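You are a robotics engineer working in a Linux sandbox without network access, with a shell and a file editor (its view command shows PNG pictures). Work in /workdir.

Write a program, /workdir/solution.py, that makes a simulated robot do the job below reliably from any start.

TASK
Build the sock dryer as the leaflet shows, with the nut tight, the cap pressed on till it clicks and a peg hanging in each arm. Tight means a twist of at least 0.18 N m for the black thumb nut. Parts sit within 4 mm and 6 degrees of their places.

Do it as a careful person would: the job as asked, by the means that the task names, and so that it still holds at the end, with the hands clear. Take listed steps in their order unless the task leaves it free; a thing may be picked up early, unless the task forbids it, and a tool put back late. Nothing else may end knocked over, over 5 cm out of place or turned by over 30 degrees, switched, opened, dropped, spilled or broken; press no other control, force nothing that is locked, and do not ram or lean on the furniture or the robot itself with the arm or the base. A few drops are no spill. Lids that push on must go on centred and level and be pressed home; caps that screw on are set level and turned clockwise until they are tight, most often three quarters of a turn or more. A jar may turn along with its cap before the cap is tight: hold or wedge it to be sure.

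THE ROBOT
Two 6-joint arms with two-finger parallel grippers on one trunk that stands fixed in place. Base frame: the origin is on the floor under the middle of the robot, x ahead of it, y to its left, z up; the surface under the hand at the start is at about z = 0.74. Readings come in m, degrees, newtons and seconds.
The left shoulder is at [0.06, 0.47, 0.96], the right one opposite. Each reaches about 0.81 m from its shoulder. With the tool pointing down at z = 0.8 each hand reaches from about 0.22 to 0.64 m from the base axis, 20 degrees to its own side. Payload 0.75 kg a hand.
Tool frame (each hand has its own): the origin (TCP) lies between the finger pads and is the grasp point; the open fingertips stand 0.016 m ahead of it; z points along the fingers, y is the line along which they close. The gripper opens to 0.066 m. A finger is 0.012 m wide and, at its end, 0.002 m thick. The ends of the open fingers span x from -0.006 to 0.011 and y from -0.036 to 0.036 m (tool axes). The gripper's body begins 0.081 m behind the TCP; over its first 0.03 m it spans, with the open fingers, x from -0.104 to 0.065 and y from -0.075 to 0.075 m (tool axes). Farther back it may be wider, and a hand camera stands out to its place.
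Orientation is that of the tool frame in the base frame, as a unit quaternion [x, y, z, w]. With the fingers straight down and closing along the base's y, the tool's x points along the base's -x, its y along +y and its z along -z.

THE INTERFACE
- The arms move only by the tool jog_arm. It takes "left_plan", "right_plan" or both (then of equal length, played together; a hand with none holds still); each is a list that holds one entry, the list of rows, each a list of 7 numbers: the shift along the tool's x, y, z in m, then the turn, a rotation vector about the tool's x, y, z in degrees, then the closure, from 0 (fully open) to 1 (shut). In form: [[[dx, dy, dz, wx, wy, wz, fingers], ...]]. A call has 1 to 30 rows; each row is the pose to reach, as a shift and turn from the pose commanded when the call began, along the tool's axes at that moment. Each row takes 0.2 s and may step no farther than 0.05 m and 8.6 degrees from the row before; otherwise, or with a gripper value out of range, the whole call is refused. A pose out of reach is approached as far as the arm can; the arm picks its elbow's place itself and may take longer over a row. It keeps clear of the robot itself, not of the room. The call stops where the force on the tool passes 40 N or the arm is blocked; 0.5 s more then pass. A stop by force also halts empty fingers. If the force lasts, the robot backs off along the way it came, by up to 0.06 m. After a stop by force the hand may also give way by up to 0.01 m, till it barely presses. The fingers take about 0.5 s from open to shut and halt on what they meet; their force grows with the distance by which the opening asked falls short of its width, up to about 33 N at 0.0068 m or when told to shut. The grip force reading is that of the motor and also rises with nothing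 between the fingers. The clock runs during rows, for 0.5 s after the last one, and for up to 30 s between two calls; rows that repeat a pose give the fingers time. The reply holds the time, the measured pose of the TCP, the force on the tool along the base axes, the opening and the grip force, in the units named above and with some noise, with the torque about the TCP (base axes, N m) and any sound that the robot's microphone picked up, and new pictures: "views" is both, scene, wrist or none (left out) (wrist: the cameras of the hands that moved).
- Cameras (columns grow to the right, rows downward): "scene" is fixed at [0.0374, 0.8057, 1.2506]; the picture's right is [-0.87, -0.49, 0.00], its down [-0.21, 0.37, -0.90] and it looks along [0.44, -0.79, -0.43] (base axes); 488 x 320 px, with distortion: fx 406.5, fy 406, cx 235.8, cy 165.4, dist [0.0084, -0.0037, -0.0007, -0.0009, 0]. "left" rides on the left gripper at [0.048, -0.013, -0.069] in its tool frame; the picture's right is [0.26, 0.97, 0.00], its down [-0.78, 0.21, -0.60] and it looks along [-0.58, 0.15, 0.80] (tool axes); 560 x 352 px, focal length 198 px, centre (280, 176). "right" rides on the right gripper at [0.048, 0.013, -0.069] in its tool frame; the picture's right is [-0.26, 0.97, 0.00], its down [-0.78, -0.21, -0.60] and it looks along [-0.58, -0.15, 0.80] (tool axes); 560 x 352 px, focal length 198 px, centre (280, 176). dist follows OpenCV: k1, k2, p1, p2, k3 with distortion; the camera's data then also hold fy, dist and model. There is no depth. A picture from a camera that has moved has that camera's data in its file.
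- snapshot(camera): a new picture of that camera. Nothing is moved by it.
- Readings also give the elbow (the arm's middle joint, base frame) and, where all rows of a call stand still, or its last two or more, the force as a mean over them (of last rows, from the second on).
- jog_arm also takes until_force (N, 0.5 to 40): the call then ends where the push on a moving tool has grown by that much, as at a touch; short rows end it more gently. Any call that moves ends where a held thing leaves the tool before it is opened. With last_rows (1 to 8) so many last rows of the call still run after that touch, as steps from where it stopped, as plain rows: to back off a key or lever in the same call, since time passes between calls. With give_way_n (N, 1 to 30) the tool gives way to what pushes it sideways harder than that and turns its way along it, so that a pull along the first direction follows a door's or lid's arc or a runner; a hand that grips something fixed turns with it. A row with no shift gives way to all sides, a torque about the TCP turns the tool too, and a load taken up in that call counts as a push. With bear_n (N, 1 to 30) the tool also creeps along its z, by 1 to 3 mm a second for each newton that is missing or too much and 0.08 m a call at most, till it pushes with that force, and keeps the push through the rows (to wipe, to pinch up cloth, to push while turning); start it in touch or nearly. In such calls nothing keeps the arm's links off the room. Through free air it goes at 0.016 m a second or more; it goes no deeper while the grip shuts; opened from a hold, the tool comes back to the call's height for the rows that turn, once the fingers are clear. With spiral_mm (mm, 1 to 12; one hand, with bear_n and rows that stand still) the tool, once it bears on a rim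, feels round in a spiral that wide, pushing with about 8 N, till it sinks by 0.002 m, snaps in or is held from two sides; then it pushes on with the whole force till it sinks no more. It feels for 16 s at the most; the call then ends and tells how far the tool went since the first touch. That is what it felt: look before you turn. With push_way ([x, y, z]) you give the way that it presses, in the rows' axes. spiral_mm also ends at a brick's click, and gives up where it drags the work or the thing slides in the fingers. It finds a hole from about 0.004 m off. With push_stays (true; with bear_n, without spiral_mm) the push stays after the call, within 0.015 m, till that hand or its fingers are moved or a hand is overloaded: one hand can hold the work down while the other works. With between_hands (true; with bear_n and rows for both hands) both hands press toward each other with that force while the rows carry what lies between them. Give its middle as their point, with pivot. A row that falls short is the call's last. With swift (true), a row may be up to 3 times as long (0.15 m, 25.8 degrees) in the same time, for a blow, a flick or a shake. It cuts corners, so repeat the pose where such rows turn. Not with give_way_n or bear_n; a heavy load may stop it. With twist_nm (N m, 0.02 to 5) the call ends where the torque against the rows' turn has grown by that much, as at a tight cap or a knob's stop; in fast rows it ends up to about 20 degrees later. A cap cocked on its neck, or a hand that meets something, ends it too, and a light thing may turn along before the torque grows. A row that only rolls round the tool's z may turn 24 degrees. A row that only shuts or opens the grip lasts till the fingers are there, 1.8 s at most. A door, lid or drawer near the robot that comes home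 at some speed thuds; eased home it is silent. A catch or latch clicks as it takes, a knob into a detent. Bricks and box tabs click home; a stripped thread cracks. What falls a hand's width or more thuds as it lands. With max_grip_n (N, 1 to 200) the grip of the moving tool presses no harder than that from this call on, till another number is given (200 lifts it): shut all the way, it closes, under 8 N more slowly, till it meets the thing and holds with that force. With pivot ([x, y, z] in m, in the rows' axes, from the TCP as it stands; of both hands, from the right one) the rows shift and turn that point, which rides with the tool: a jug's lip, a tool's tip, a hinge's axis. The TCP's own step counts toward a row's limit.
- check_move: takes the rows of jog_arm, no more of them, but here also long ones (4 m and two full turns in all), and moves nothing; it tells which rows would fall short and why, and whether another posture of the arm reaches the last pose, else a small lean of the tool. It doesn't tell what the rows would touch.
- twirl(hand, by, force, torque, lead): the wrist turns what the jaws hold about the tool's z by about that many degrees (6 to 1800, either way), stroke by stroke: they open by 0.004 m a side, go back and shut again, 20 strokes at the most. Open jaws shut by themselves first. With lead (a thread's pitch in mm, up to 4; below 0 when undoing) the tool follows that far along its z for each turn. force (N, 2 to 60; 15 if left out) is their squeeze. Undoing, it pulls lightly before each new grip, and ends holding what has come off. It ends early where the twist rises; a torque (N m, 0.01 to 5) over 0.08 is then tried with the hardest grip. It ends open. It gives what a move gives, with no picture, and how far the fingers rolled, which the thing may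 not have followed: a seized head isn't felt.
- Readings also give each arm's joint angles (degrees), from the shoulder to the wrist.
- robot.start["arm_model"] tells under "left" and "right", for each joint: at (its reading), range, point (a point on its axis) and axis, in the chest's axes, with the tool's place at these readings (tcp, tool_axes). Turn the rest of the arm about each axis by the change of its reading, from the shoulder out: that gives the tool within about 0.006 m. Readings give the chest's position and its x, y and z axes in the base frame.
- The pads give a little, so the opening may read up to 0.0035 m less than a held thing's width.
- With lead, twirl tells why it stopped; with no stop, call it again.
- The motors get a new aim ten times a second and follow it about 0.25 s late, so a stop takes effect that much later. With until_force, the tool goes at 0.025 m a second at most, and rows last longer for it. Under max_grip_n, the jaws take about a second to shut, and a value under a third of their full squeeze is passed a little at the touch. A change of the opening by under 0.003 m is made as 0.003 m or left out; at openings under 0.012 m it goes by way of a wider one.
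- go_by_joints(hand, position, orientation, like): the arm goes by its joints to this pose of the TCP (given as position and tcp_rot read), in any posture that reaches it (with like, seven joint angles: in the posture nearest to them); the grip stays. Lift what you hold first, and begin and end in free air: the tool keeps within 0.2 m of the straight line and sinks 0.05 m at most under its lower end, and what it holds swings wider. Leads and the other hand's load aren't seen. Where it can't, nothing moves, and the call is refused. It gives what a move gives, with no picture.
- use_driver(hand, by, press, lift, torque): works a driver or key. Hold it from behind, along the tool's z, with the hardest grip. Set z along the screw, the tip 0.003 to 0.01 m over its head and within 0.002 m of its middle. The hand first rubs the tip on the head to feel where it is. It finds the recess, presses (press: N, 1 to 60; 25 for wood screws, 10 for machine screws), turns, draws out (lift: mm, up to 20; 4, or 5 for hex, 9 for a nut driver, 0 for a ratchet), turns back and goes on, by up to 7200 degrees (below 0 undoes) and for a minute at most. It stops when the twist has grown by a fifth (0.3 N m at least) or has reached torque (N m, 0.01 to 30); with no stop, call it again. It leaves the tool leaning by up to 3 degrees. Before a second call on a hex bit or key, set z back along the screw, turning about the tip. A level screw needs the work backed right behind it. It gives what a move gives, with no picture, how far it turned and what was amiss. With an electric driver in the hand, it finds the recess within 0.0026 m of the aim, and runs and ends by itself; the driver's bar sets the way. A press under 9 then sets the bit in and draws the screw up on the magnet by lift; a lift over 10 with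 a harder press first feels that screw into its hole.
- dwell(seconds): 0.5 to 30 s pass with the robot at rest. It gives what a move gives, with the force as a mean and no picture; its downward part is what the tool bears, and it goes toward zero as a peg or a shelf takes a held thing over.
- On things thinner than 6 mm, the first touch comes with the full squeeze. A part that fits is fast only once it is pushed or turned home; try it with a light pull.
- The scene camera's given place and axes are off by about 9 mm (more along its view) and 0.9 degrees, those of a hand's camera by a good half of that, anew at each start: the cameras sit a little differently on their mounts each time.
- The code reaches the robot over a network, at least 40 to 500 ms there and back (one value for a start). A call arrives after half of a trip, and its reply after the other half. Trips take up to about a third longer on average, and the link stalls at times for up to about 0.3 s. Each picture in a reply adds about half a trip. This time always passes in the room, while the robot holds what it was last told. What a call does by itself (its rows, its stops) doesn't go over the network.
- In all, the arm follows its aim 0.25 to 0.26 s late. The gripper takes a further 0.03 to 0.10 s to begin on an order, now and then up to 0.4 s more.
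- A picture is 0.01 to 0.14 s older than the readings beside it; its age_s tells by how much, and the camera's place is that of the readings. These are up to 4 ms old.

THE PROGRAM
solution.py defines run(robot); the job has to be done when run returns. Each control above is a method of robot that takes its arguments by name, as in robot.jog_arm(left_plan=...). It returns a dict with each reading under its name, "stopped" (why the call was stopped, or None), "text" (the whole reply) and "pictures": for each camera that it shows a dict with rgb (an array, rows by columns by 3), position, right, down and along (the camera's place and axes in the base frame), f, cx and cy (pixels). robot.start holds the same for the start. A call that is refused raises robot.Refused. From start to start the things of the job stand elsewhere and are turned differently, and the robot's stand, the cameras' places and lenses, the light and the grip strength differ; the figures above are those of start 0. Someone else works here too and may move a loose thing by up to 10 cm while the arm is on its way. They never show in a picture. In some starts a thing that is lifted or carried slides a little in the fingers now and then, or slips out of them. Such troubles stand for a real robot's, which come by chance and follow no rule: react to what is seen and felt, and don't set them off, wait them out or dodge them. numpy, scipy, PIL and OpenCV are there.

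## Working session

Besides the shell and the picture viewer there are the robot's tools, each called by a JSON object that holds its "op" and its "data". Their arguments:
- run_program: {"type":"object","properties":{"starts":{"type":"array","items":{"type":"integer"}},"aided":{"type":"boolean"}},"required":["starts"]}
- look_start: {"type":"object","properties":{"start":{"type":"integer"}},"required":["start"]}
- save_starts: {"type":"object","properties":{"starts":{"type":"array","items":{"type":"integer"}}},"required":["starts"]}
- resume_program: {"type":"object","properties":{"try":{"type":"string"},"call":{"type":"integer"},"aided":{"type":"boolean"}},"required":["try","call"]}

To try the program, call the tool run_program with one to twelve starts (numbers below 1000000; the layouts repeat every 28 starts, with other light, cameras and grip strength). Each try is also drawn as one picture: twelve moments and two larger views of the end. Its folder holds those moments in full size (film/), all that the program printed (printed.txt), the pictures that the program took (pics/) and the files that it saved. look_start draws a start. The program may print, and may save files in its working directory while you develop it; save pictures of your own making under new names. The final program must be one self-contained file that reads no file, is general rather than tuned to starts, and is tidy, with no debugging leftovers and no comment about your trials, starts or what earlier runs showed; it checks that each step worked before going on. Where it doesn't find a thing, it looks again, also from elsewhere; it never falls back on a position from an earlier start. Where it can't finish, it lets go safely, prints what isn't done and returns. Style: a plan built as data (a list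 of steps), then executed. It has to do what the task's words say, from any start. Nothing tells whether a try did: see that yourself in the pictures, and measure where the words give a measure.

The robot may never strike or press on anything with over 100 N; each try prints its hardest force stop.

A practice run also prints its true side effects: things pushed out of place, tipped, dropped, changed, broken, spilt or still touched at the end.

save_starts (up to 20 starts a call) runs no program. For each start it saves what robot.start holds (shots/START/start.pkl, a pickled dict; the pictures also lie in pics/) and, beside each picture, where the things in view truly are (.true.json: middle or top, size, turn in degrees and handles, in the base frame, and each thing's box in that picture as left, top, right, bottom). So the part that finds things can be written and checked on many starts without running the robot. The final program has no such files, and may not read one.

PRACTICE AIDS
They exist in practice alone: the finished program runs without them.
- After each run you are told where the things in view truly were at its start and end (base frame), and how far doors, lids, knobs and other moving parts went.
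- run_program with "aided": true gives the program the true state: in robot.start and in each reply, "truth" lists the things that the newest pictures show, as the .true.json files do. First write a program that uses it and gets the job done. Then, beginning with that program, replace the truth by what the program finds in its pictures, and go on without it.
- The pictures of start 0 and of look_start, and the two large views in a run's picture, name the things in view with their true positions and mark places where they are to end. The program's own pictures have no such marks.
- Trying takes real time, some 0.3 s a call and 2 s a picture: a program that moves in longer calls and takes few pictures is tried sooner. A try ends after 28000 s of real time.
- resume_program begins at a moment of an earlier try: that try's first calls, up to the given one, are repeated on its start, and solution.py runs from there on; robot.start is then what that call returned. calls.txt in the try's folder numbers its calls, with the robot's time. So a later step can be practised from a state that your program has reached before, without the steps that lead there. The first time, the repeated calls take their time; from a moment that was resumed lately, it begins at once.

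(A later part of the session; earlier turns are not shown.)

```bash
cd /workdir; cat src/a_math.py src/b_shapes.py src/c_models.py
```

```text
from collections import namedtuple
from contextlib import suppress
from functools import cache, cached_property
from itertools import product

import cv2
import numpy as np
from scipy.linalg import block_diag
from scipy.ndimage import uniform_filter
from scipy.sparse.csgraph import dijkstra
from scipy.spatial.transform import Rotation

DEG = np.pi / 180
EYE = np.eye(4)


# ---------------------------------------------------------------- poses (4 x 4, or stacks of them)

def turn(axis, angle):
    """Rotation about x, y or z (0, 1, 2)."""
    angle = np.asarray(angle, float)
    T = np.tile(EYE, angle.shape + (1, 1))
    i, j = (axis + 1) % 3, (axis + 2) % 3
    T[..., i, i] = T[..., j, j] = np.cos(angle)
    T[..., j, i] = np.sin(angle)
    T[..., i, j] = -T[..., j, i]
    return T


def at(x=0.0, y=0.0, z=0.0):
    """Translation."""
    p = np.stack(np.broadcast_arrays(x, y, z), -1)
    T = np.tile(EYE, p.shape[:-1] + (1, 1))
    T[..., :3, 3] = p
    return T


def pose(six):
    """Pose from a shift and a rotation vector."""
    six = np.asarray(six, float)
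    T = at(six[..., 0], six[..., 1], six[..., 2])
    T[..., :3, :3] = Rotation.from_rotvec(six[..., 3:].reshape(-1, 3)).as_matrix().reshape(six.shape[:-1] + (3, 3))
    return T


def six(T):
    """Shift and rotation vector of a pose."""
    w = Rotation.from_matrix(T[..., :3, :3].reshape(-1, 3, 3)).as_rotvec()
    return np.concatenate([T[..., :3, 3], w.reshape(T.shape[:-2] + (3,))], -1)


def inv(T):
    return np.linalg.inv(T)


def carry(T, points):
    """Points (n x 3) taken along by a pose."""
    return points @ np.swapaxes(T[..., :3, :3], -1, -2) + T[..., None, :3, 3]


def norm(v):
    return np.linalg.norm(v, axis=-1)


def apart(A, B):
    """Distance and angle between two poses."""
    d = six(inv(A) @ B)
    return norm(d[..., :3]), norm(d[..., 3:])


def near(A, B, distance, degrees):
    shift, angle = apart(A, B)
    return shift < distance and angle < degrees * DEG


def about(points, T):
    """The motion T, made about some points in place of the origin."""
    shift = at(*np.moveaxis(points, -1, 0))
    return shift @ T @ inv(shift)


def blend(A, B, count):
    """Poses along the straight way from A (left out) to B."""
    return A @ pose(np.linspace(0, 1, count + 1)[1:, None] * six(inv(A) @ B))


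def wrap(angle, period=2 * np.pi):
    return (angle + period / 2) % period - period / 2


def ramp(x, zero, one):
    return np.clip((x - zero) / (one - zero), 0, 1)


def grid(*axes):
    """All combinations of the given values, one array for each."""
    return [a.ravel() for a in np.meshgrid(*axes, indexing='ij')]


# ---------------------------------------------------------------- kinematics

UPPER_ARM, ELBOW_OFFSET, FOREARM, WRIST = 0.3, 0.05955, 0.3, 0.1998
LOW = np.array([-175, -104, 2, -175, -105, -175]) * DEG
HIGH = np.array([175, 70, 178, 175, 122, 175]) * DEG
FLANGE = at(WRIST) @ turn(1, 90 * DEG)
DOWN = turn(1, 180 * DEG)


def links(q, shoulder):
    """Frames of upper arm, forearm and tool."""
    upper = shoulder @ turn(2, q[..., 0]) @ turn(1, q[..., 1])
    fore = upper @ at(ELBOW_OFFSET, 0, UPPER_ARM) @ turn(1, q[..., 2] - 90 * DEG)
    tool = fore @ at(FOREARM) @ turn(0, q[..., 3]) @ turn(1, q[..., 4]) @ turn(0, q[..., 5]) @ FLANGE
    return upper, fore, tool


def joints_for(tool, shoulder):
    """Both postures of the wrist that reach a pose (nan where it is out of reach)."""
    W = inv(shoulder) @ tool @ inv(FLANGE)
    x, y, z = np.moveaxis(W[..., :3, 3], -1, 0)
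    r, upper = np.hypot(x, y), np.hypot(UPPER_ARM, ELBOW_OFFSET)
    d = np.hypot(r, z)
    cosine = (upper ** 2 + d ** 2 - FOREARM ** 2) / (2 * upper * d)
    lean = np.arctan2(r, z) - np.arccos(np.where(abs(cosine) < 1, cosine, np.nan))
    pitch = np.arctan2(upper * np.cos(lean) - z, r - upper * np.sin(lean))
    waist, lift = np.arctan2(y, x), lean - np.arctan2(ELBOW_OFFSET, UPPER_ARM)
    M = turn(1, -pitch) @ turn(2, -waist) @ W
    bend = np.arccos(np.clip(M[..., 0, 0], -1, 1))
    return np.stack([np.stack([waist, lift, pitch + 90 * DEG - lift, np.arctan2(s * M[..., 1, 0], -s * M[..., 2, 0]),
                               s * bend, np.arctan2(s * M[..., 0, 1], s * M[..., 0, 2])], -1) for s in (1, -1)])


# ---------------------------------------------------------------- shapes

ROOM = 0.03
# Styles of edges: a rounded one shows only in outline, and an absent one marks a face as plain.
SHARP, ROUNDED, ABSENT = 0, 1, -1


def ring(radius, z, corners=36, x=0.0, y=0.0, start=0.0):
    a = start + np.arange(corners) * 2 * np.pi / corners
    return np.c_[x + radius * np.cos(a), y + radius * np.sin(a), np.full(corners, z)]


def oblong(x0, x1, y0, y1, z):
    return np.array([[x0, y0, z], [x1, y0, z], [x1, y1, z], [x0, y1, z]], float)


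def unit(v):
    return v / norm(v)[..., None]


def along(a, b, step):
    """Evenly spread points between a and b."""
    count = int(norm(b - a) / step + 0.37) + 1
    return a + (b - a) * ((np.arange(count) + 0.5) / count)[:, None]


def depth_in(solids, points):
    """How far each point lies inside each convex solid (below 0: outside)."""
    planes = solids.reshape(-1, 4).astype(np.float32)
    heights = planes[:, :3] @ points.T.astype(np.float32) + planes[:, 3:]
    return -heights.reshape(solids.shape[:2] + (-1,)).max(1).T


class Shape:
    """Edge samples (point, direction, two face normals, style), skin samples (point, normal) and convex solids."""

    def __init__(self, step, colour=None):
        self.step, self.colour = step, colour
        self.edges, self.skin, self.solids, self.balls, self.corners = [], [], [], [], []

    def line(self, a, b, normal, other, style=SHARP):
        self.edges += [[*p, *unit(b - a), *normal, *other, style] for p in along(a, b, self.step)]

    def hole(self, outline, up=1, style=SHARP):
        for a, b in zip(outline, np.roll(outline, -1, 0)):
            self.line(a, b, (0, 0, up), (0, 0, up), style)
        return self

    def loft(self, low, high, rims=(True, True), sides=True, solid=True):
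        """A convex body between two level outlines."""
        count, middle = len(low), (low + high) / 2
        out = unit(np.cross(np.roll(middle, -1, 0) - middle, high - low))
        for i in range(count):
            j = (i + 1) % count
            for outline, up, drawn in zip((low, high), (-1, 1), rims):
                if drawn:
                    self.line(outline[i], outline[j], (0, 0, up), out[i])
            if sides:
                self.line(low[i], high[i], out[i - 1], out[i], ROUNDED if count >= 12 else SHARP)
            for a, b in zip(along(low[i], high[i], 0.005), along(low[j], low[j] + high[i] - low[i], 0.005)):
                if count < 16 or i % 2:
                    self.skin += [[*p, *out[i]] for p in along(a, b, 0.005)]
        if solid:
            few = slice(None, None, max(1, count // 12))
            normals = np.r_[out[few], [[0, 0, -1], [0, 0, 1]]]
            planes = np.c_[normals, -(normals * np.r_[low[few], low[:1], high[:1]]).sum(1)]
            planes[:-2, 3] += 0.03 * norm(low[0] - low.mean(0)) * (count >= 12)
            self.solids.append(planes[np.arange(14) % len(planes)])
            self.corners += [*low[few], *high[few]]
            self.balls.append([*middle.mean(0), norm(np.r_[low, high] - middle.mean(0)).max()])
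            for outline, up in ((low, -1), (high, 1)):
                x, y = grid(*[along(outline[:, k].min()[None], outline[:, k].max()[None], 0.005)[:, 0] for k in (0, 1)])
                face = np.c_[x, y, np.full(len(x), outline[0, 2])]
                self.skin += [[*p, 0, 0, up] for p in face[depth_in(self.solids[-1][None], face)[:, 0] > -1e-4]]
        return self

    def box(self, x0, x1, y0, y1, z0, z1, **options):
        return self.loft(oblong(x0, x1, y0, y1, z0), oblong(x0, x1, y0, y1, z1), **options)

    def post(self, radius, z0, z1, corners=36, x=0.0, **options):
        return self.loft(ring(radius, z0, corners, x), ring(radius, z1, corners, x), **options)

    def done(self, bores=()):
        """Drops the samples that lie inside the body or over a bore (x, radius)."""
        for name in ('edges', 'skin', 'solids', 'balls', 'corners'):
            setattr(self, name, np.array(getattr(self, name), float))
        points, split = self.edges[:, :3], 4e-4 * (self.edges[:, 6:9] - self.edges[:, 9:12])
        buried = np.maximum(depth_in(self.solids, points + split), depth_in(self.solids, points - split)).max(1)
        self.edges = self.edges[(buried < 1e-4) | (self.edges[:, 12] == ROUNDED)]
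        keep = depth_in(self.solids, self.skin[:, :3] + 5e-4 * self.skin[:, 3:]).max(1) < 0
        for x, radius in bores:
            keep &= np.hypot(self.skin[:, 0] - x, self.skin[:, 1]) > radius
        self.skin = self.skin[keep]
        return self

    @cached_property
    def field(self):
        low, high = self.corners.min(0) - ROOM, self.corners.max(0) + ROOM
        cell = norm(high - low) / 150
        axes = [np.arange(a, b, cell) for a, b in zip(low, high)]
        depth = [depth_in(self.solids, np.transpose(grid([x], *axes[1:]))).max(1) for x in axes[0]]
        return low.astype(np.float32), np.float32(1 / cell), -np.reshape(depth, [len(a) for a in axes])

    def distance(self, points):
        """How near the nearest of these points comes to the shape, up to ROOM (below 0: inside)."""
        low, scale, values = self.field
        cells = (points - low) * scale + 0.5
        cells = cells[((cells >= 0) & (cells < values.shape)).all(1)].astype(np.int32)
        return values[tuple(cells.T)].min(initial=ROOM)


class Body:
    """Something with a pose T. It may ride on a base, and it may have a home pose from which it strays little."""
    base = home = None

    def __init__(self, local, base=None):
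        self.local, self.base = local, base

    @property
    def T(self):
        return self.base.T @ self.local if self.base else self.local

    @property
    def place(self):
        return self.T[:3, 3]

    def ride(self, base):
        self.local, self.base = inv(base.T) @ self.T if base else self.T, base
        return self

    def chain(self):
        return [self] + (self.base.chain() if self.base else [])


class Thing(Body):
    """A body with a shape."""

    def __init__(self, kind, local, base=None):
        super().__init__(local, base)
        self.kind, self.shape, self.rating = kind, SHAPES[kind], 0

    def skin(self):
        return np.c_[carry(self.T, self.shape.skin[:, :3]), self.shape.skin[:, 3:] @ self.T[:3, :3].T]

    def points(self, shrink=0):
        skin = self.shape.skin
        return carry(self.T, skin[:, :3] - shrink * skin[:, 3:] if shrink else np.r_[skin[:, :3], self.shape.corners])

    def solids(self):
        return self.shape.solids @ inv(self.T)

    def balls(self):
        return np.c_[carry(self.T, self.shape.balls[:, :3]), self.shape.balls[:, 3]]


# ---------------------------------------------------------------- the parts and the gripper

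TABLE, BOARD = 0.740, 0.749
BOARD_SPAN, TABLE_EDGE, LEAFLET = (-0.195, 0.1345, -0.44, 0.4395), -0.24, (0.17, -0.03)
BASE_RADIUS, BASE_TOP, HEXAGON_TOP, MAST_TOP = 0.071, 0.761, 0.926, 0.971
SOCKET, TENON, RING = 0.020, -0.051, 0.041
RACK = at(0.0755, -0.175 - 0.047 * np.arange(6), 0.789) @ turn(2, np.pi / 2)


def make_parts():
    """Board, rim and mast have their origin under the mast, the parts at their middle."""
    board = Shape(0.008).box(*BOARD_SPAN, TABLE, BOARD, rims=(False, True), sides=False)
    board.skin = []
    for x in (0.0161, 0.0681):
        board.box(x - 0.004, x + 0.004, 0.1554, 0.4245, BOARD, 0.7696, rims=(False, True))
    board.box(0.0582, 0.0922, -0.4352, -0.1502, 0.7995, 0.8065)
    for y in (-0.4352, -0.158):
        board.box(0.0582, 0.0922, y, y + 0.0078, BOARD, 0.7995, rims=(False, False))

    rim = Shape(0.008).box(*BOARD_SPAN, TABLE, BOARD, rims=(False, True), sides=False).hole(ring(BASE_RADIUS, BASE_TOP, 60)[::-1])

    mast = Shape(0.004).post(BASE_RADIUS, BOARD, BASE_TOP, 60, rims=(False, True)).post(0.0068, 0.769, 0.924, 6, rims=(False, False))
    mast.loft(ring(BASE_RADIUS, BASE_TOP, 12), ring(0.01, 0.769, 12), rims=(False, False), sides=False)
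    mast.post(0.0039, 0.928, MAST_TOP, 12, rims=(False, True))

    dish = Shape(0.003, 'teal').loft(ring(0.0395, -0.021, 60), ring(0.046, -0.0011, 60), solid=False).hole(ring(0.0427, -0.0011, 60))
    dish.post(0.0395, -0.021, -0.0164, 60, rims=(False, False), sides=False).hole(ring(0.0394, -0.0164, 60))
    for a in np.arange(12) * 30 * DEG:
        wall = [carry(turn(2, a), oblong(r - 0.003, r - 0.001, -0.26 * r, 0.26 * r, z)) for r, z in ((0.0415, -0.0164), (0.045, -0.0011))]
        dish.loft(*wall, rims=(False, False), sides=False)
    dish.post(0.0127, -0.0164, 0.021, rims=(False, True)).hole(ring(0.007, 0.021, 24)).hole(ring(0.007, -0.021, 24), -1)

    sleeve = Shape(0.003, 'white').post(0.013, -0.021, 0.021).hole(ring(0.007, 0.021, 24)).hole(ring(0.007, -0.021, 24), -1)

    hub = Shape(0.003, 'teal').post(0.029, -0.0117, 0.0117, 48)
    hub.hole(ring(0.0069, 0.0117, 6, start=30 * DEG)).hole(ring(0.0069, -0.0117, 6, start=30 * DEG), -1)
    for a in np.arange(6) * 60 * DEG:
        hub.hole(carry(turn(2, a), oblong(SOCKET - 0.0045, SOCKET + 0.0045, -0.0045, 0.0045, 0.0117)))
    for radius in (SOCKET - 0.0042, SOCKET + 0.0046):
        hub.hole(ring(radius, -0.0117), -1, ABSENT)

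    arm = Shape(0.003, 'white').box(-0.055, 0.03, -0.0046, 0.0046, 0.0031, 0.016).box(-0.055, -0.047, -0.0043, 0.0043, -0.0145, 0.0031)
    arm.post(0.0132, 0.0031, 0.016, x=RING).hole(ring(0.0074, 0.016, 24, RING)).hole(ring(0.0074, 0.0031, 24, RING), -1)

    disc = Shape(0.003, 'yellow').post(0.0271, -0.0047, 0.0047, 48).hole(ring(0.0042, 0.0047, 16)).hole(ring(0.0042, -0.0047, 16), -1)

    nut = Shape(0.003, 'black').post(0.0156, -0.0018, 0.008).post(0.0075, -0.008, -0.0018, rims=(True, False)).hole(ring(0.004, 0.008, 16))

    cap = Shape(0.003, 'teal').post(0.0085, -0.010, 0.004, rims=(True, False)).loft(ring(0.0085, 0.004), ring(0.005, 0.01), rims=(False, True))

    peg = Shape(0.003, 'pink').post(0.011, 0.018, 0.0287).box(-0.0054, 0.0054, -0.0036, 0.0036, -0.018, 0.018, rims=(False, False))
    peg.loft(oblong(-0.0038, 0.0038, -0.0036, 0.0036, -0.03), oblong(-0.0054, 0.0054, -0.0036, 0.0036, -0.018), rims=(True, False))

    return dict(board=board.done(), rim=rim.done(), mast=mast.done(), dish=dish.done([(0, 0.008)]), sleeve=sleeve.done([(0, 0.008)]),
                hub=hub.done([(0, 0.008)]), arm=arm.done([(RING, 0.008)]), disc=disc.done([(0, 0.005)]),
                nut=nut.done([(0, 0.005)]), cap=cap.done(), peg=peg.done())


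def make_hand():
    """One finger (its inner face at y = 0) and the gripper's body, in the tool frame."""
    tip, waist = oblong(-0.001, 0.011, 0, 0.002, 0.016), oblong(-0.013, 0.025, 0.004, 0.021, -0.04)
    bulge, root = oblong(-0.016, 0.034, 0.004, 0.026, -0.05), oblong(-0.018, 0.034, 0.005, 0.027, -0.063)
    finger = Shape(0.02).loft(waist, tip).loft(bulge, waist).loft(root, bulge).box(-0.018, 0.025, 0.005, 0.027, -0.081, -0.063)
    body = Shape(0.02).box(-0.026, 0.03, -0.075, 0.075, -0.124, -0.081).box(-0.032, 0.032, -0.032, 0.032, -0.225, -0.124)
    body.box(-0.104, -0.026, -0.024, 0.024, -0.14, -0.094).box(0.03, 0.065, -0.025, 0.025, -0.09, -0.064)
    return dict(finger=finger.done(), palm=body.done())


def hand_at(tool, width):
    """Body and fingers of a gripper."""
    return [Thing('palm', tool)] + [Thing('finger', tool @ side @ at(0, width / 2)) for side in (EYE, np.diag([1.0, -1, 1, 1]))]


SHAPES = make_parts() | make_hand()
FINGER, PALM = SHAPES['finger'], SHAPES['palm']
OPEN, PAD = 0.066, np.array([0.005, 0, 0.011])
```

```bash
cd /workdir; cat src/d_arm.py src/e_vision.py
```

```text
# ---------------------------------------------------------------- arms

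SAG = np.array([0, 1.16, 1.03, 3, 1, 0]) * DEG
FRICTION = np.array([0.12, 0.275, 0.34, 0.15, 0.15, 0.15]) * DEG
FRICTION_PER_LOAD = np.array([0, 0.5, 0, 0, 1, 0]) * DEG
STIFFNESS = np.array([73, 260, 245, 41, 120, 10])
# How far an arm may be from its drawing: base pose, joint zeros, bending under load, camera mount.
ERROR_SIZES = np.r_[0.04, 0.04, 0.004, np.array([0.3, 0.3, 5, 0.6, 0.5, 0.5, 3.5, 2, 3, 0.1, 0.3, 0.5, 0.5, 0.8, 0.1]) * DEG,
                    0.0035, 0.0035, 0.007, np.full(3, 0.35 * DEG)]
GRIP_FORCE = 30


class Setback(Exception):
    """A step didn't go as planned."""


class Blocked(Setback):
    """No move was made."""


def nudges(count):
    return np.r_[np.zeros((1, count)), np.eye(count) * 1e-5]


class Arm(Body):
    """One arm: its readings, its true kinematics as far as learnt, and moves that allow for sag and friction."""

    def __init__(self, robot, side):
        self.robot, self.side, self.way = robot, side, 1 if side == 'left' else -1
        self.signs = np.array([-self.way, 1, 1, -self.way, 1, -self.way])
        self.shoulder = at(0.06, 0.47 * self.way, 0.96)
        self.mount = at(0.0477, -0.0126 * self.way, -0.0685) @ turn(2, 165.17 * DEG * self.way) @ turn(1, 36.62 * DEG) @ turn(2, -90 * DEG)
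        self.errors, self.drift, self.sightings, self.trail = np.zeros(len(ERROR_SIZES)), EYE, [], []
        self.other = self.held = self.lost = self.command = self.way_out = None
        self.closure, self.slack, self.bias, self.sounds = 0.0, np.zeros(6), np.zeros(6), ''
        self.whim, self.anchored = np.zeros((2, 6)), False
        self.read(robot.start)

    @property
    def local(self):
        return self.tool(self.q)

    def slopes(self, q, point=np.zeros(3)):
        """Where a point of the tool is by the drawing, and how each joint moves it."""
        places = (links(q[..., None, :] + nudges(6), self.shoulder)[2] @ [*point, 1])[..., :3]
        return places[..., 0, :], (places[..., 1:, :] - places[..., :1, :]) / 1e-5

    def read(self, reply):
        """Takes the joint angles from a reply, sharpened by its reading of the tool's place."""
        q = np.delete(reply[self.side + '_joint angles'], 2) * DEG * self.signs
        place, J = self.slopes(q)
        self.q = q + J @ np.linalg.solve(J.T @ J + np.eye(3) * 0.03, reply[self.side + '_position'] - place)
        self.width, self.force, self.torque = (reply[f'{self.side}_{name}'] for name in ('width', 'contact_force', 'torque'))

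    def call(self, control, **arguments):
        try:
            reply = getattr(self.robot, control)(**arguments)
        except self.robot.Refused as refusal:
            self.command = None
            raise Blocked(f'the {self.side} arm cannot go on ({refusal})')
        for arm in (self, self.other):
            arm.read(reply)
            arm.sounds += str(reply.get('heard', ''))
            if reply['stopped'] or any('out of reach' in key for key in reply):
                arm.command = None
        for arm in (self, self.other):
            if arm.held and (arm.width < max(0.3 * arm.grip - 0.002, 0.002) or arm is self and 'left the tool' in str(reply['stopped'])):
                arm.lost, arm.held = arm.held.ride(None), None
                raise Setback(f'the {arm.lost.kind} slipped out of the {arm.side} hand')
        return reply

    def heard_click(self):
        """Whether something has clicked home and not popped off since."""
        return max(self.sounds.rfind('click'), self.sounds.rfind('snap')) > self.sounds.rfind('pop')

    def twist(self, point):
        """The torque on the tool about the upright through a point."""
        return (self.torque + np.cross(self.place - point, self.force))[2]

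    def loads(self, q):
        """Gravity's torque on each joint, as a lever of the hand's weight."""
        upper, fore, tool = links(q, self.shoulder)
        elbow, wrist, hand = fore[..., :3, 3], carry(fore, np.array([[FOREARM, 0, 0]]))[..., 0, :], tool[..., :3, 3]
        hand = (hand + wrist) / 2 - wrist
        roll = fore @ turn(0, q[..., 3])
        levers = [(upper[..., :3, 1], hand + 1.6 * (wrist - elbow) + 2.6 * (elbow - upper[..., :3, 3])),
                  (upper[..., :3, 1], hand + 1.6 * (wrist - elbow)), (fore[..., :3, 0], hand), (roll[..., :3, 1], hand)]
        torques = [axis[..., 1] * lever[..., 0] - axis[..., 0] * lever[..., 1] for axis, lever in levers]
        return np.stack([0 * torques[0], *torques, 0 * torques[0]], -1)

    def frames(self, q, errors=None):
        """Where upper arm, forearm and tool truly are at these readings."""
        e = self.errors if errors is None else errors
        return links(q + e[..., 6:12] + e[..., 12:18] * self.loads(q), self.drift @ self.shoulder @ pose(e[..., :6]))

    def tool(self, q):
        return self.frames(q)[2]

    def camera(self, q, errors=None):
        e = self.errors if errors is None else errors
        return self.frames(q, e)[2] @ self.mount @ pose(e[..., 18:])

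    def learn(self):
        """Fits the arm's errors to the camera poses that the pictures have shown."""
        q, seen, weights = map(np.array, zip(*self.sightings))
        self.drift = EYE
        for _ in range(4):
            miss = six(inv(self.camera(q, self.errors + nudges(len(self.errors))[:, None])) @ seen)
            J = np.moveaxis(miss[0] - miss[1:], 0, -1) / 1e-5
            surprise = np.einsum('ni,nij,nj->n', miss[0], weights, miss[0])
            JW = np.swapaxes(J, 1, 2) @ weights / (1 + surprise / max(12, 2 * np.median(surprise)))[:, None, None]
            self.errors = self.errors + np.linalg.solve((JW @ J).sum(0) + np.diag(ERROR_SIZES ** -2),
                                                        (JW @ miss[0][..., None]).sum(0)[:, 0] - self.errors / ERROR_SIZES ** 2)

    def postures(self, tool):
        """The readings at which the tool truly has this pose, for both postures of the wrist."""
        q = joints_for(tool, self.drift @ self.shoulder @ pose(self.errors[:6])) - self.errors[6:12]
        return q - self.errors[12:18] * self.loads(q - self.errors[12:18] * self.loads(q))

    def points(self, q, width=None):
        """The whole arm, with what it holds, as an obstacle."""
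        upper, fore, tool = self.frames(q)
        rod = np.concatenate([ring(0.038, z, 10) for z in np.linspace(0, 0.3, 16)])
        hand = [thing.points()[::3] for thing in hand_at(tool, width or self.width)]
        load = [Thing(self.held.kind, tool @ self.held.local).points()] if self.held else []
        return np.concatenate([*hand, *load, carry(upper, rod), carry(fore @ turn(1, 90 * DEG), rod)])

    def between(self, path, step):
        """The path, cut into pieces over which no part of the hand goes farther than the step."""
        out = [path[0]]
        for a, b in zip(path, path[1:]):
            tools = links(np.linspace(a, b, 9), self.shoulder)[2]
            shift, angle = apart(tools[:-1], tools[1:])
            size = max(8 * shift.max() / step, 8 * angle.max() / (step * 2.9), abs(b - a).max() / (step * 4.5))
            out += list(np.linspace(a, b, int(size) + 2)[1:])
        return np.array(out)

    def trace(self, tools, q):
        """The postures that lead on from q along a row of tool poses, or None where the arm can't follow them smoothly."""
        path = [q]
        for both in np.swapaxes(self.postures(np.array(tools)), 0, 1):
            path.append(min(path[-1] + wrap(both - path[-1]), key=lambda q: abs(q - path[-1]).sum()))
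        path = np.array(path)
        return path[1:] if ((path[1:] > LOW) & (path[1:] < HIGH)).all() and abs(np.diff(path, axis=0)).max() < 25 * DEG else None

    def line(self, q, tools, step=0.008):
        """The postures that lead on from q through some tool poses in straight lines."""
        line = [self.tool(q)]
        for T in tools:
            shift, angle = apart(line[-1], T)
            line += list(blend(line[-1], T, int(max(shift, 0.3 * angle) / step) + 1))
        path = self.trace(line[1:], q)
        if path is None:
            raise Setback(f'the {self.side} arm cannot reach that far')
        return path

    def anchor(self):
        """After a stop the commanded pose is unknown: commands the pose where the arm stands, or else guesses that it is that."""
        if self.command is None:
            aim = self.q - SAG * self.loads(self.q) + self.bias
            T = links(aim, self.shoulder)[2]
            self.anchored = False
            with suppress(Blocked):
                self.call('go_by_joints', hand=self.side, position=T[:3, 3].tolist(), like=np.insert(aim * self.signs / DEG, 2, 0).tolist(),
                          orientation=Rotation.from_matrix(T[:3, :3]).as_quat().tolist())
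                self.anchored = True
            self.command, self.slack = aim, np.zeros(6)

    def play(self, aims, step=0.045, **options):
        """Commands a row of postures. Tells whether all of them ran."""
        self.anchor()
        aims = self.between([self.command, *aims], step)[1:]
        for i in range(0, len(aims), 30):
            part, start = aims[i:i + 30], links(self.command, self.shoulder)[2]
            rows = np.c_[six(inv(start) @ links(part, self.shoulder)[2]) / [1, 1, 1, DEG, DEG, DEG], np.full(len(part), self.closure)]
            self.command = part[-1]
            self.call('jog_arm', **{self.side + '_plan': [rows.tolist()]}, **options)
            if self.command is None:
                return False
        return True

    def follow(self, path, step=0.035, **options):
        """Makes the soft joints follow straight pieces between postures. Tells whether they were not stopped."""
        self.anchor()
        path, aims = self.between([self.q, *path], step), []
        for before, q, load in zip(path, path[1:], self.loads(path[1:])):
            self.slack = np.clip(self.slack + (q - before) / (0.08 * DEG), -1, 1)
            aims.append(q - SAG * load + (FRICTION + FRICTION_PER_LOAD * abs(load)) * self.slack + self.bias)
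        return self.play([*aims, aims[-1]], **options)

    def go(self, path):
        if not self.follow(path):
            raise Setback(f'the {self.side} arm was stopped')

    def glide(self, *tools, step=0.008):
        self.go(self.line(self.q, tools, step))

    def settle(self, tool, tolerance, tries=3):
        """Goes to a pose in free air and corrects till the readings show it there."""
        for _ in range(tries):
            path = self.line(self.q, [tool])
            self.go(path)
            miss = path[-1] - self.q
            self.bias = np.clip(self.bias + 0.8 * miss - 0.3 * np.clip(miss, -0.4 * DEG, 0.4 * DEG), -2 * DEG, 2 * DEG)
            if norm((self.place - tool[:3, 3]) * [1, 1, 0.5]) < tolerance:
                break

    def push(self, tools, point, forces, step=0.006):
        """Aims at these poses, and so much beyond them that a point of the tool pushes with these forces."""
        path = np.array([self.line(self.q, [tool], 0.02)[-1] for tool in tools])
        give = (self.slopes(path, point)[1] @ np.array(forces, float)[..., None])[..., 0] / STIFFNESS
        return self.play(path - SAG * self.loads(path) + self.bias + give, step)

    def fingers(self, width, force=200):
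        """Opens to a width, or at 0 grips with a force."""
        self.anchor()
        self.closure = 1 - min(float(width) / OPEN, 1)
        self.play([self.command], max_grip_n=force)

    def take(self, part, aim, grasp, width):
        """Grips a part, having aimed the tool at a pose. Tells whether it is between the fingers."""
        miss = pose(six(about(-PAD, inv(self.T) @ aim)) * [1, 0, 1, 0, 1, 0])
        self.fingers(0, GRIP_FORCE)
        self.call('dwell', seconds=0.5)
        if max(width - 0.007, 0.003) < self.width < width + 0.003:
            self.held, self.grip = part, width
            part.base, part.local, part.home = self, about(PAD, miss) @ inv(grasp), None
        return self.held is part

    def release(self, width):
        part, self.held = self.held.ride(None), None
        self.fingers(width)
        return part


# ---------------------------------------------------------------- pictures

CAMERA_PLAY = np.r_[np.full(3, 0.001), np.full(3, 0.25 * DEG)]


def hidden(points, eye, things, margin):
    """Which points the things, grown by the margin, hide from the eye."""
    solids, balls = np.concatenate([t.solids() for t in things]), np.concatenate([t.balls() for t in things])
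    rays, centres = points - eye, balls[:, :3] - eye
    reach = unit(rays) @ centres.T
    i, j = np.nonzero((norm(centres) ** 2 - reach ** 2 < (balls[:, 3] + 0.003) ** 2) & (reach - balls[:, 3] < norm(rays)[:, None]))
    at_eye = (solids[..., :3] @ eye + solids[..., 3] - margin)[j]
    rise = (solids[j, :, :3] @ rays[i, :, None])[..., 0]
    crossing = -at_eye / np.where(abs(rise) < 1e-9, 1e-9, rise)
    cut = np.where(rise <= -1e-9, crossing, 0).max(1) < np.where(rise > -1e-9, crossing, 1).min(1)
    return np.bincount(i[cut], minlength=len(points)) > 0


def surround(image):
    """The median around each pixel."""
    small = np.clip(image[2::4, 2::4], 0, 255).astype(np.uint8)
    return cv2.resize(cv2.medianBlur(small, 17).astype(np.float32), image.shape[::-1])


class Picture(Body):
    """A hand camera's picture, with its pose as best known."""

    def __init__(self, arm, data):
        self.arm, self.q, self.width = arm, arm.q, arm.width
        self.other_q, self.other_width = arm.other.q, arm.other.width
        self.f, self.centre = data['f'], np.array([data['cx'], data['cy']]) - 0.5
        self.size = np.array(data['rgb'].shape[1::-1])
        self.tones = cv2.GaussianBlur(data['rgb'].astype(np.float32), (0, 0), 0.6)
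        self.maps, self.woods = {}, None
        self.reset()

    def reset(self):
        """Puts the camera and the grippers where the arms' readings say."""
        self.local = self.home = self.arm.camera(self.q)
        self.fingers = [finger.ride(self) for finger in hand_at(self.arm.tool(self.q), self.width)[1:]]
        self.other_hand = hand_at(self.arm.other.tool(self.other_q), self.other_width)

    def project(self, points, T=None):
        X = carry(inv(self.T if T is None else T), points)
        return X[..., :2] / np.maximum(X[..., 2:], 1e-3) * self.f + self.centre, X[..., 2]

    def rays(self, pixels):
        return np.c_[(pixels - self.centre) / self.f, np.ones(len(pixels))] @ self.T[:3, :3].T

    def shows(self, points, things=()):
        """Which points lie in the picture with nothing in front of them."""
        uv, depth = self.project(points)
        seen = (depth > 0.02) & (uv > 3).all(1) & (uv < self.size - 4).all(1)
        for blinds, margin in ((self.fingers, 0.0012), (self.other_hand, 0.002), (things, -4e-4)):
            if blinds and seen.any():
                seen[seen] = ~hidden(points[seen], self.place, blinds, margin)
        return seen

    def outline(self, thing, things):
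        """The thing's edge samples in view, some pixels apart (in its own frame)."""
        E, view = thing.shape.edges, carry(inv(thing.T), self.place[None]) - thing.shape.edges[:, :3]
        first, second = (view * E[:, 6:9]).sum(1) > 0, (view * E[:, 9:12]).sum(1) > 0
        E = E[np.where(E[:, 12] == ROUNDED, first != second, first | second)]
        uv, across = self.across(E, thing.T)
        cells = np.c_[uv / 3, np.arctan2(*across.T) % np.pi].astype(int) @ [4, 8192, 1]
        E = E[np.unique(cells, return_index=True)[1]]
        return E[self.shows(carry(thing.T, E[:, :3]), things)]

    def across(self, E, T):
        """Pixels of edge samples, and the direction across each edge."""
        uv = self.project(carry(T, E[:, :3]))[0]
        way = self.project(carry(T, E[:, :3] + 1e-4 * E[:, 3:6]))[0] - uv
        return uv, unit(way[:, ::-1] * [-1, 1] + 1e-12)

    def edge_offsets(self, uv, across, width):
        """How far across each sample the nearest clear edge lies, and how clear it is."""
        steps = np.arange(-int(5 * width) - 3, int(5 * width) + 4) / 2
        line = uv[:, None] + steps[:, None] * across[:, None]
        tones = sum(cv2.remap(self.tones, (line + k * across[:, None, ::-1] * [-1, 1]).astype(np.float32), None, cv2.INTER_CUBIC,
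                              borderMode=cv2.BORDER_REPLICATE) for k in (-1, 0, 1)) / 3
        slope = norm(tones[:, 2:] - tones[:, :-2])
        before, peak, after, steps = slope[:, :-2], slope[:, 1:-1], slope[:, 2:], steps[2:-2]
        strength = ((peak >= after) & (peak > before)) * 8 * peak / np.sqrt(abs(tones[:, 2:-2].mean(-1)) + 10)
        merit = np.minimum(strength, 30) * np.exp(-steps ** 2 / (2 * width ** 2))
        best = np.arange(len(uv)), merit.argmax(1)
        fine = 0.25 * (before - after)[best] / np.minimum((before - 2 * peak + after)[best], -1e-6)
        return steps[best[1]] + np.clip(fine, -0.25, 0.25), ramp(strength[best], 4, 16)

    def wood_offsets(self, uv, across, width):
        """The same for the step from wood to anything else, which can be told from far off."""
        steps, span = np.arange(-int(3 * width) - 14, int(3 * width) + 15), min(int(width) + 2, 14)
        wood = np.cumsum(self.lookup(self.wood(), uv[:, None] + steps[:, None] * across[:, None]), 1)
        step, steps = (2 * wood[:, span:-span] - wood[:, 2 * span:] - wood[:, :-2 * span]) / (2 * span), steps[span:-span] + 0.5
        best = np.argmax(np.where(step > 0.6, step + 0.3 * np.exp(-steps ** 2 / (2 * width ** 2)), 0), 1)
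        return steps[best], ramp(step[np.arange(len(uv)), best], 0.6, 0.9)

    def clear(self, things=()):
        """1 where the picture shows what lies on the table, 0 where a gripper or one of the things stands before it."""
        rays = self.rays(np.c_[tuple(grid(*[np.arange(1.5, n, 4) for n in self.size[::-1]]))][:, ::-1])
        ends = self.place + rays * np.minimum((self.place[2] - 0.79) / np.maximum(-rays[:, 2], 1e-3), 1)[:, None]
        clear = self.shows(ends, things).reshape(-1, self.size[0] // 4).astype(np.uint8)
        return cv2.resize(cv2.erode(clear, None, borderValue=0).astype(np.float32), self.size)

    def wood(self):
        """1 where wood shows, -1 where something else does, 0 behind the grippers."""
        if self.woods is None:
            self.woods = (2 * self.colour('wood') - 1) * self.clear()
        return self.woods

    def colour(self, name):
        """How much each pixel looks like a colour."""
        if name not in self.maps:
            r, g, b = np.moveaxis(self.tones * (1 + 0.8 * (self.tones / 255) ** 5), -1, 0)
            total = r + g + b + 30
            warm, green = (r - b) / total, (2 * g - r - b) / total
            light, wood = total / (6 * surround(total / 6) + 3), ramp(surround(warm * 500 + 100), 130, 150)
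            grey = ramp(warm, 0.12, 0.06) * ramp(abs(green), 0.07, 0.04)
            maps = dict(wood=ramp(warm, 0.06, 0.13), teal=ramp(green - warm, 0.06, 0.14), pink=ramp(green, -0.06, -0.12),
                        yellow=ramp(green, 0.04, 0.07) * ramp(warm, 0.03, 0.07),
                        white=grey * np.maximum(ramp(light, 1.03, 1.15), 0.8 * wood * ramp(light, 0.45, 0.65)),
                        black=ramp(warm, 0.16, 0.08) * ramp(abs(green), 0.1, 0.06) * ramp(light - 0.3 * wood, 0.9, 0.65))
            self.maps = {name: maps[name]}
        return self.maps[name]

    def lookup(self, image, uv):
        flat = np.clip(uv + 0.5, 0, self.size - 1).astype(np.int32) @ np.array([1, self.size[0]], np.int32)
        return image.ravel()[flat]


def spread(thing, frame, millimetres, degrees):
    """How far a thing may be off along and about the axes of a frame, as shifts and turns in its own."""
    T = inv(thing.T) @ frame
    R = T[:3, :3]
    return np.block([[R, np.cross(T[:3, 3], R.T).T], [0 * R, R]]) * np.r_[np.array(millimetres) / 1000, np.array(degrees) * DEG]


def fit(pictures, things, free=None, widths=(2.5, 1.5, 1, 1), play=CAMERA_PLAY, seek=Picture.edge_offsets, blinds=()):
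    """Moves the cameras (by their play, if any) and the free things (by their spreads) till the things' edges meet the pictures'.

    Gives for each thing how many of its edge samples found an edge, and how many are in view."""
    spreads = {**(free or {}), **{picture: play for picture in pictures if play is not None}}
    slots = {body: np.arange(6 * i, 6 * i + 6) for i, body in enumerate(spreads)}
    homes = inv(np.array([body.local if body.home is None else body.home for body in spreads]))
    stiffness = block_diag(*[inv(S @ S.T) if S.ndim == 2 else np.diag(S ** -2.0) for S in spreads.values()])
    outlines = [[(thing, E) for thing in things for E in [picture.outline(thing, [*things, *blinds])] if len(E)] for picture in pictures]
    for width in widths:
        H, pull = stiffness.copy(), -stiffness @ six(homes @ np.array([body.local for body in spreads])).ravel()
        found = {thing: np.zeros(2) for thing in things}
        for picture, parts in zip(pictures, outlines):
            picture.firmness = np.zeros((6, 6))
            for thing, E in parts:
                uv, across = picture.across(E, thing.T)
                offset, clear = seek(picture, uv, across, width)
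                X = carry(inv(picture.T) @ thing.T, E[:, :3])
                depth = np.maximum(X[:, 2], 0.02)
                slope = np.c_[across, -(across * X[:, :2]).sum(1) / depth] * (picture.f / depth)[:, None]
                blur = (0.5 * width) ** 2 + (2e-4 * picture.f / depth) ** 2
                real, met = E[:, 12] != ABSENT, (abs(offset) < 1.5 * np.sqrt(blur)) & (clear > 0.2)
                weight = real * clear / blur / (1 + offset ** 2 / (4 * blur)) ** 2
                found[thing] += (met == real).sum(), len(E)
                signs = {body: (body in thing.chain()) - (body is picture) for body in (picture, *thing.chain()) if body in spreads}
                if signs:
                    frames = [inv(body.T) @ picture.T for body in signs]
                    J = np.hstack([sign * np.c_[slope @ T[:3, :3].T, np.cross(carry(T, X), slope @ T[:3, :3].T)]
                                   for sign, T in zip(signs.values(), frames)])
                    index = np.concatenate([slots[body] for body in signs])
                    H[np.ix_(index, index)] += J.T * weight @ J
                    pull[index] += J.T @ (weight * offset)
                    if list(signs) == [picture]:
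                        picture.firmness += J.T * weight @ J
        for body, step in zip(spreads, np.linalg.solve(H, pull).reshape(-1, 6)):
            body.local = body.local @ pose(step)
    return found


def rate(*counts):
    """How well some things fit, from 0 to 1."""
    hits, samples = np.sum(counts, 0)
    return hits / (samples + 10)


def calibrate(pictures):
    """Lets the arms learn from pictures whose poses were fitted."""
    for picture in pictures:
        weight = picture.firmness @ inv(np.eye(6) + (0.5 * CAMERA_PLAY[:, None]) ** 2 * picture.firmness)
        picture.arm.sightings.append((picture.q, picture.T, weight))
    for arm in {picture.arm for picture in pictures}:
        arm.learn()


def over_board(x, y):
    """How far inside the board's edge a place lies."""
    x0, x1, y0, y1 = BOARD_SPAN
    return np.minimum(np.minimum(x - x0, x1 - x), np.minimum(y - y0, y1 - y))


def best_on_wood(pictures, poses, marks, signs):
    """The pose at which most marks lie on wood (sign 1) or off it (-1)."""
    match = 0
    for picture in pictures:
        uv, depth = picture.project(marks, inv(poses) @ picture.T)
        match = match + (picture.lookup(picture.wood(), uv) * (depth > 0)) @ signs
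    return poses[np.argmax(match)]


def find_board(pictures):
    """The rough pose of the board; from then on it defines the frame that the arms are calibrated in."""
    x, y = grid(np.arange(-0.225, 0.2, 0.015), np.arange(-0.51, 0.52, 0.015))
    inside = np.minimum(over_board(x, y), np.hypot(x, y) - BASE_RADIUS)
    marks, signs = np.c_[x, y, 0 * x + BOARD], np.sign(inside) * (abs(inside) < 0.06)
    x, y, yaw = grid(np.arange(0.3, 0.7, 0.02), np.arange(-0.26, 0.2, 0.02), np.arange(-16, 17, 4) * DEG)
    return best_on_wood(pictures, at(x, y) @ turn(2, yaw), marks[signs != 0], signs[signs != 0])


def align(pictures, layout, reach):
    """Learns the arms' errors afresh from where the pictures show the board; they may be some pixels (reach) off."""
    rim, fixed = [Thing('rim', layout)], [Thing('board', layout), Thing('mast', layout)]
    rounds = [(rim, Picture.wood_offsets, width) for width in (40, 30, 20, 15, 10, 7, 5, 4, 3, 2) if width <= reach]
    for things, seek, width in rounds + [(fixed, Picture.edge_offsets, width) for width in (2, 2, 1.5, 1)]:
        for picture in pictures:
            picture.reset()
            picture.arm.sightings.clear()
            fit([picture], things, widths=[width] * 2, play=4 * width * CAMERA_PLAY, seek=seek)
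        calibrate(pictures)
```

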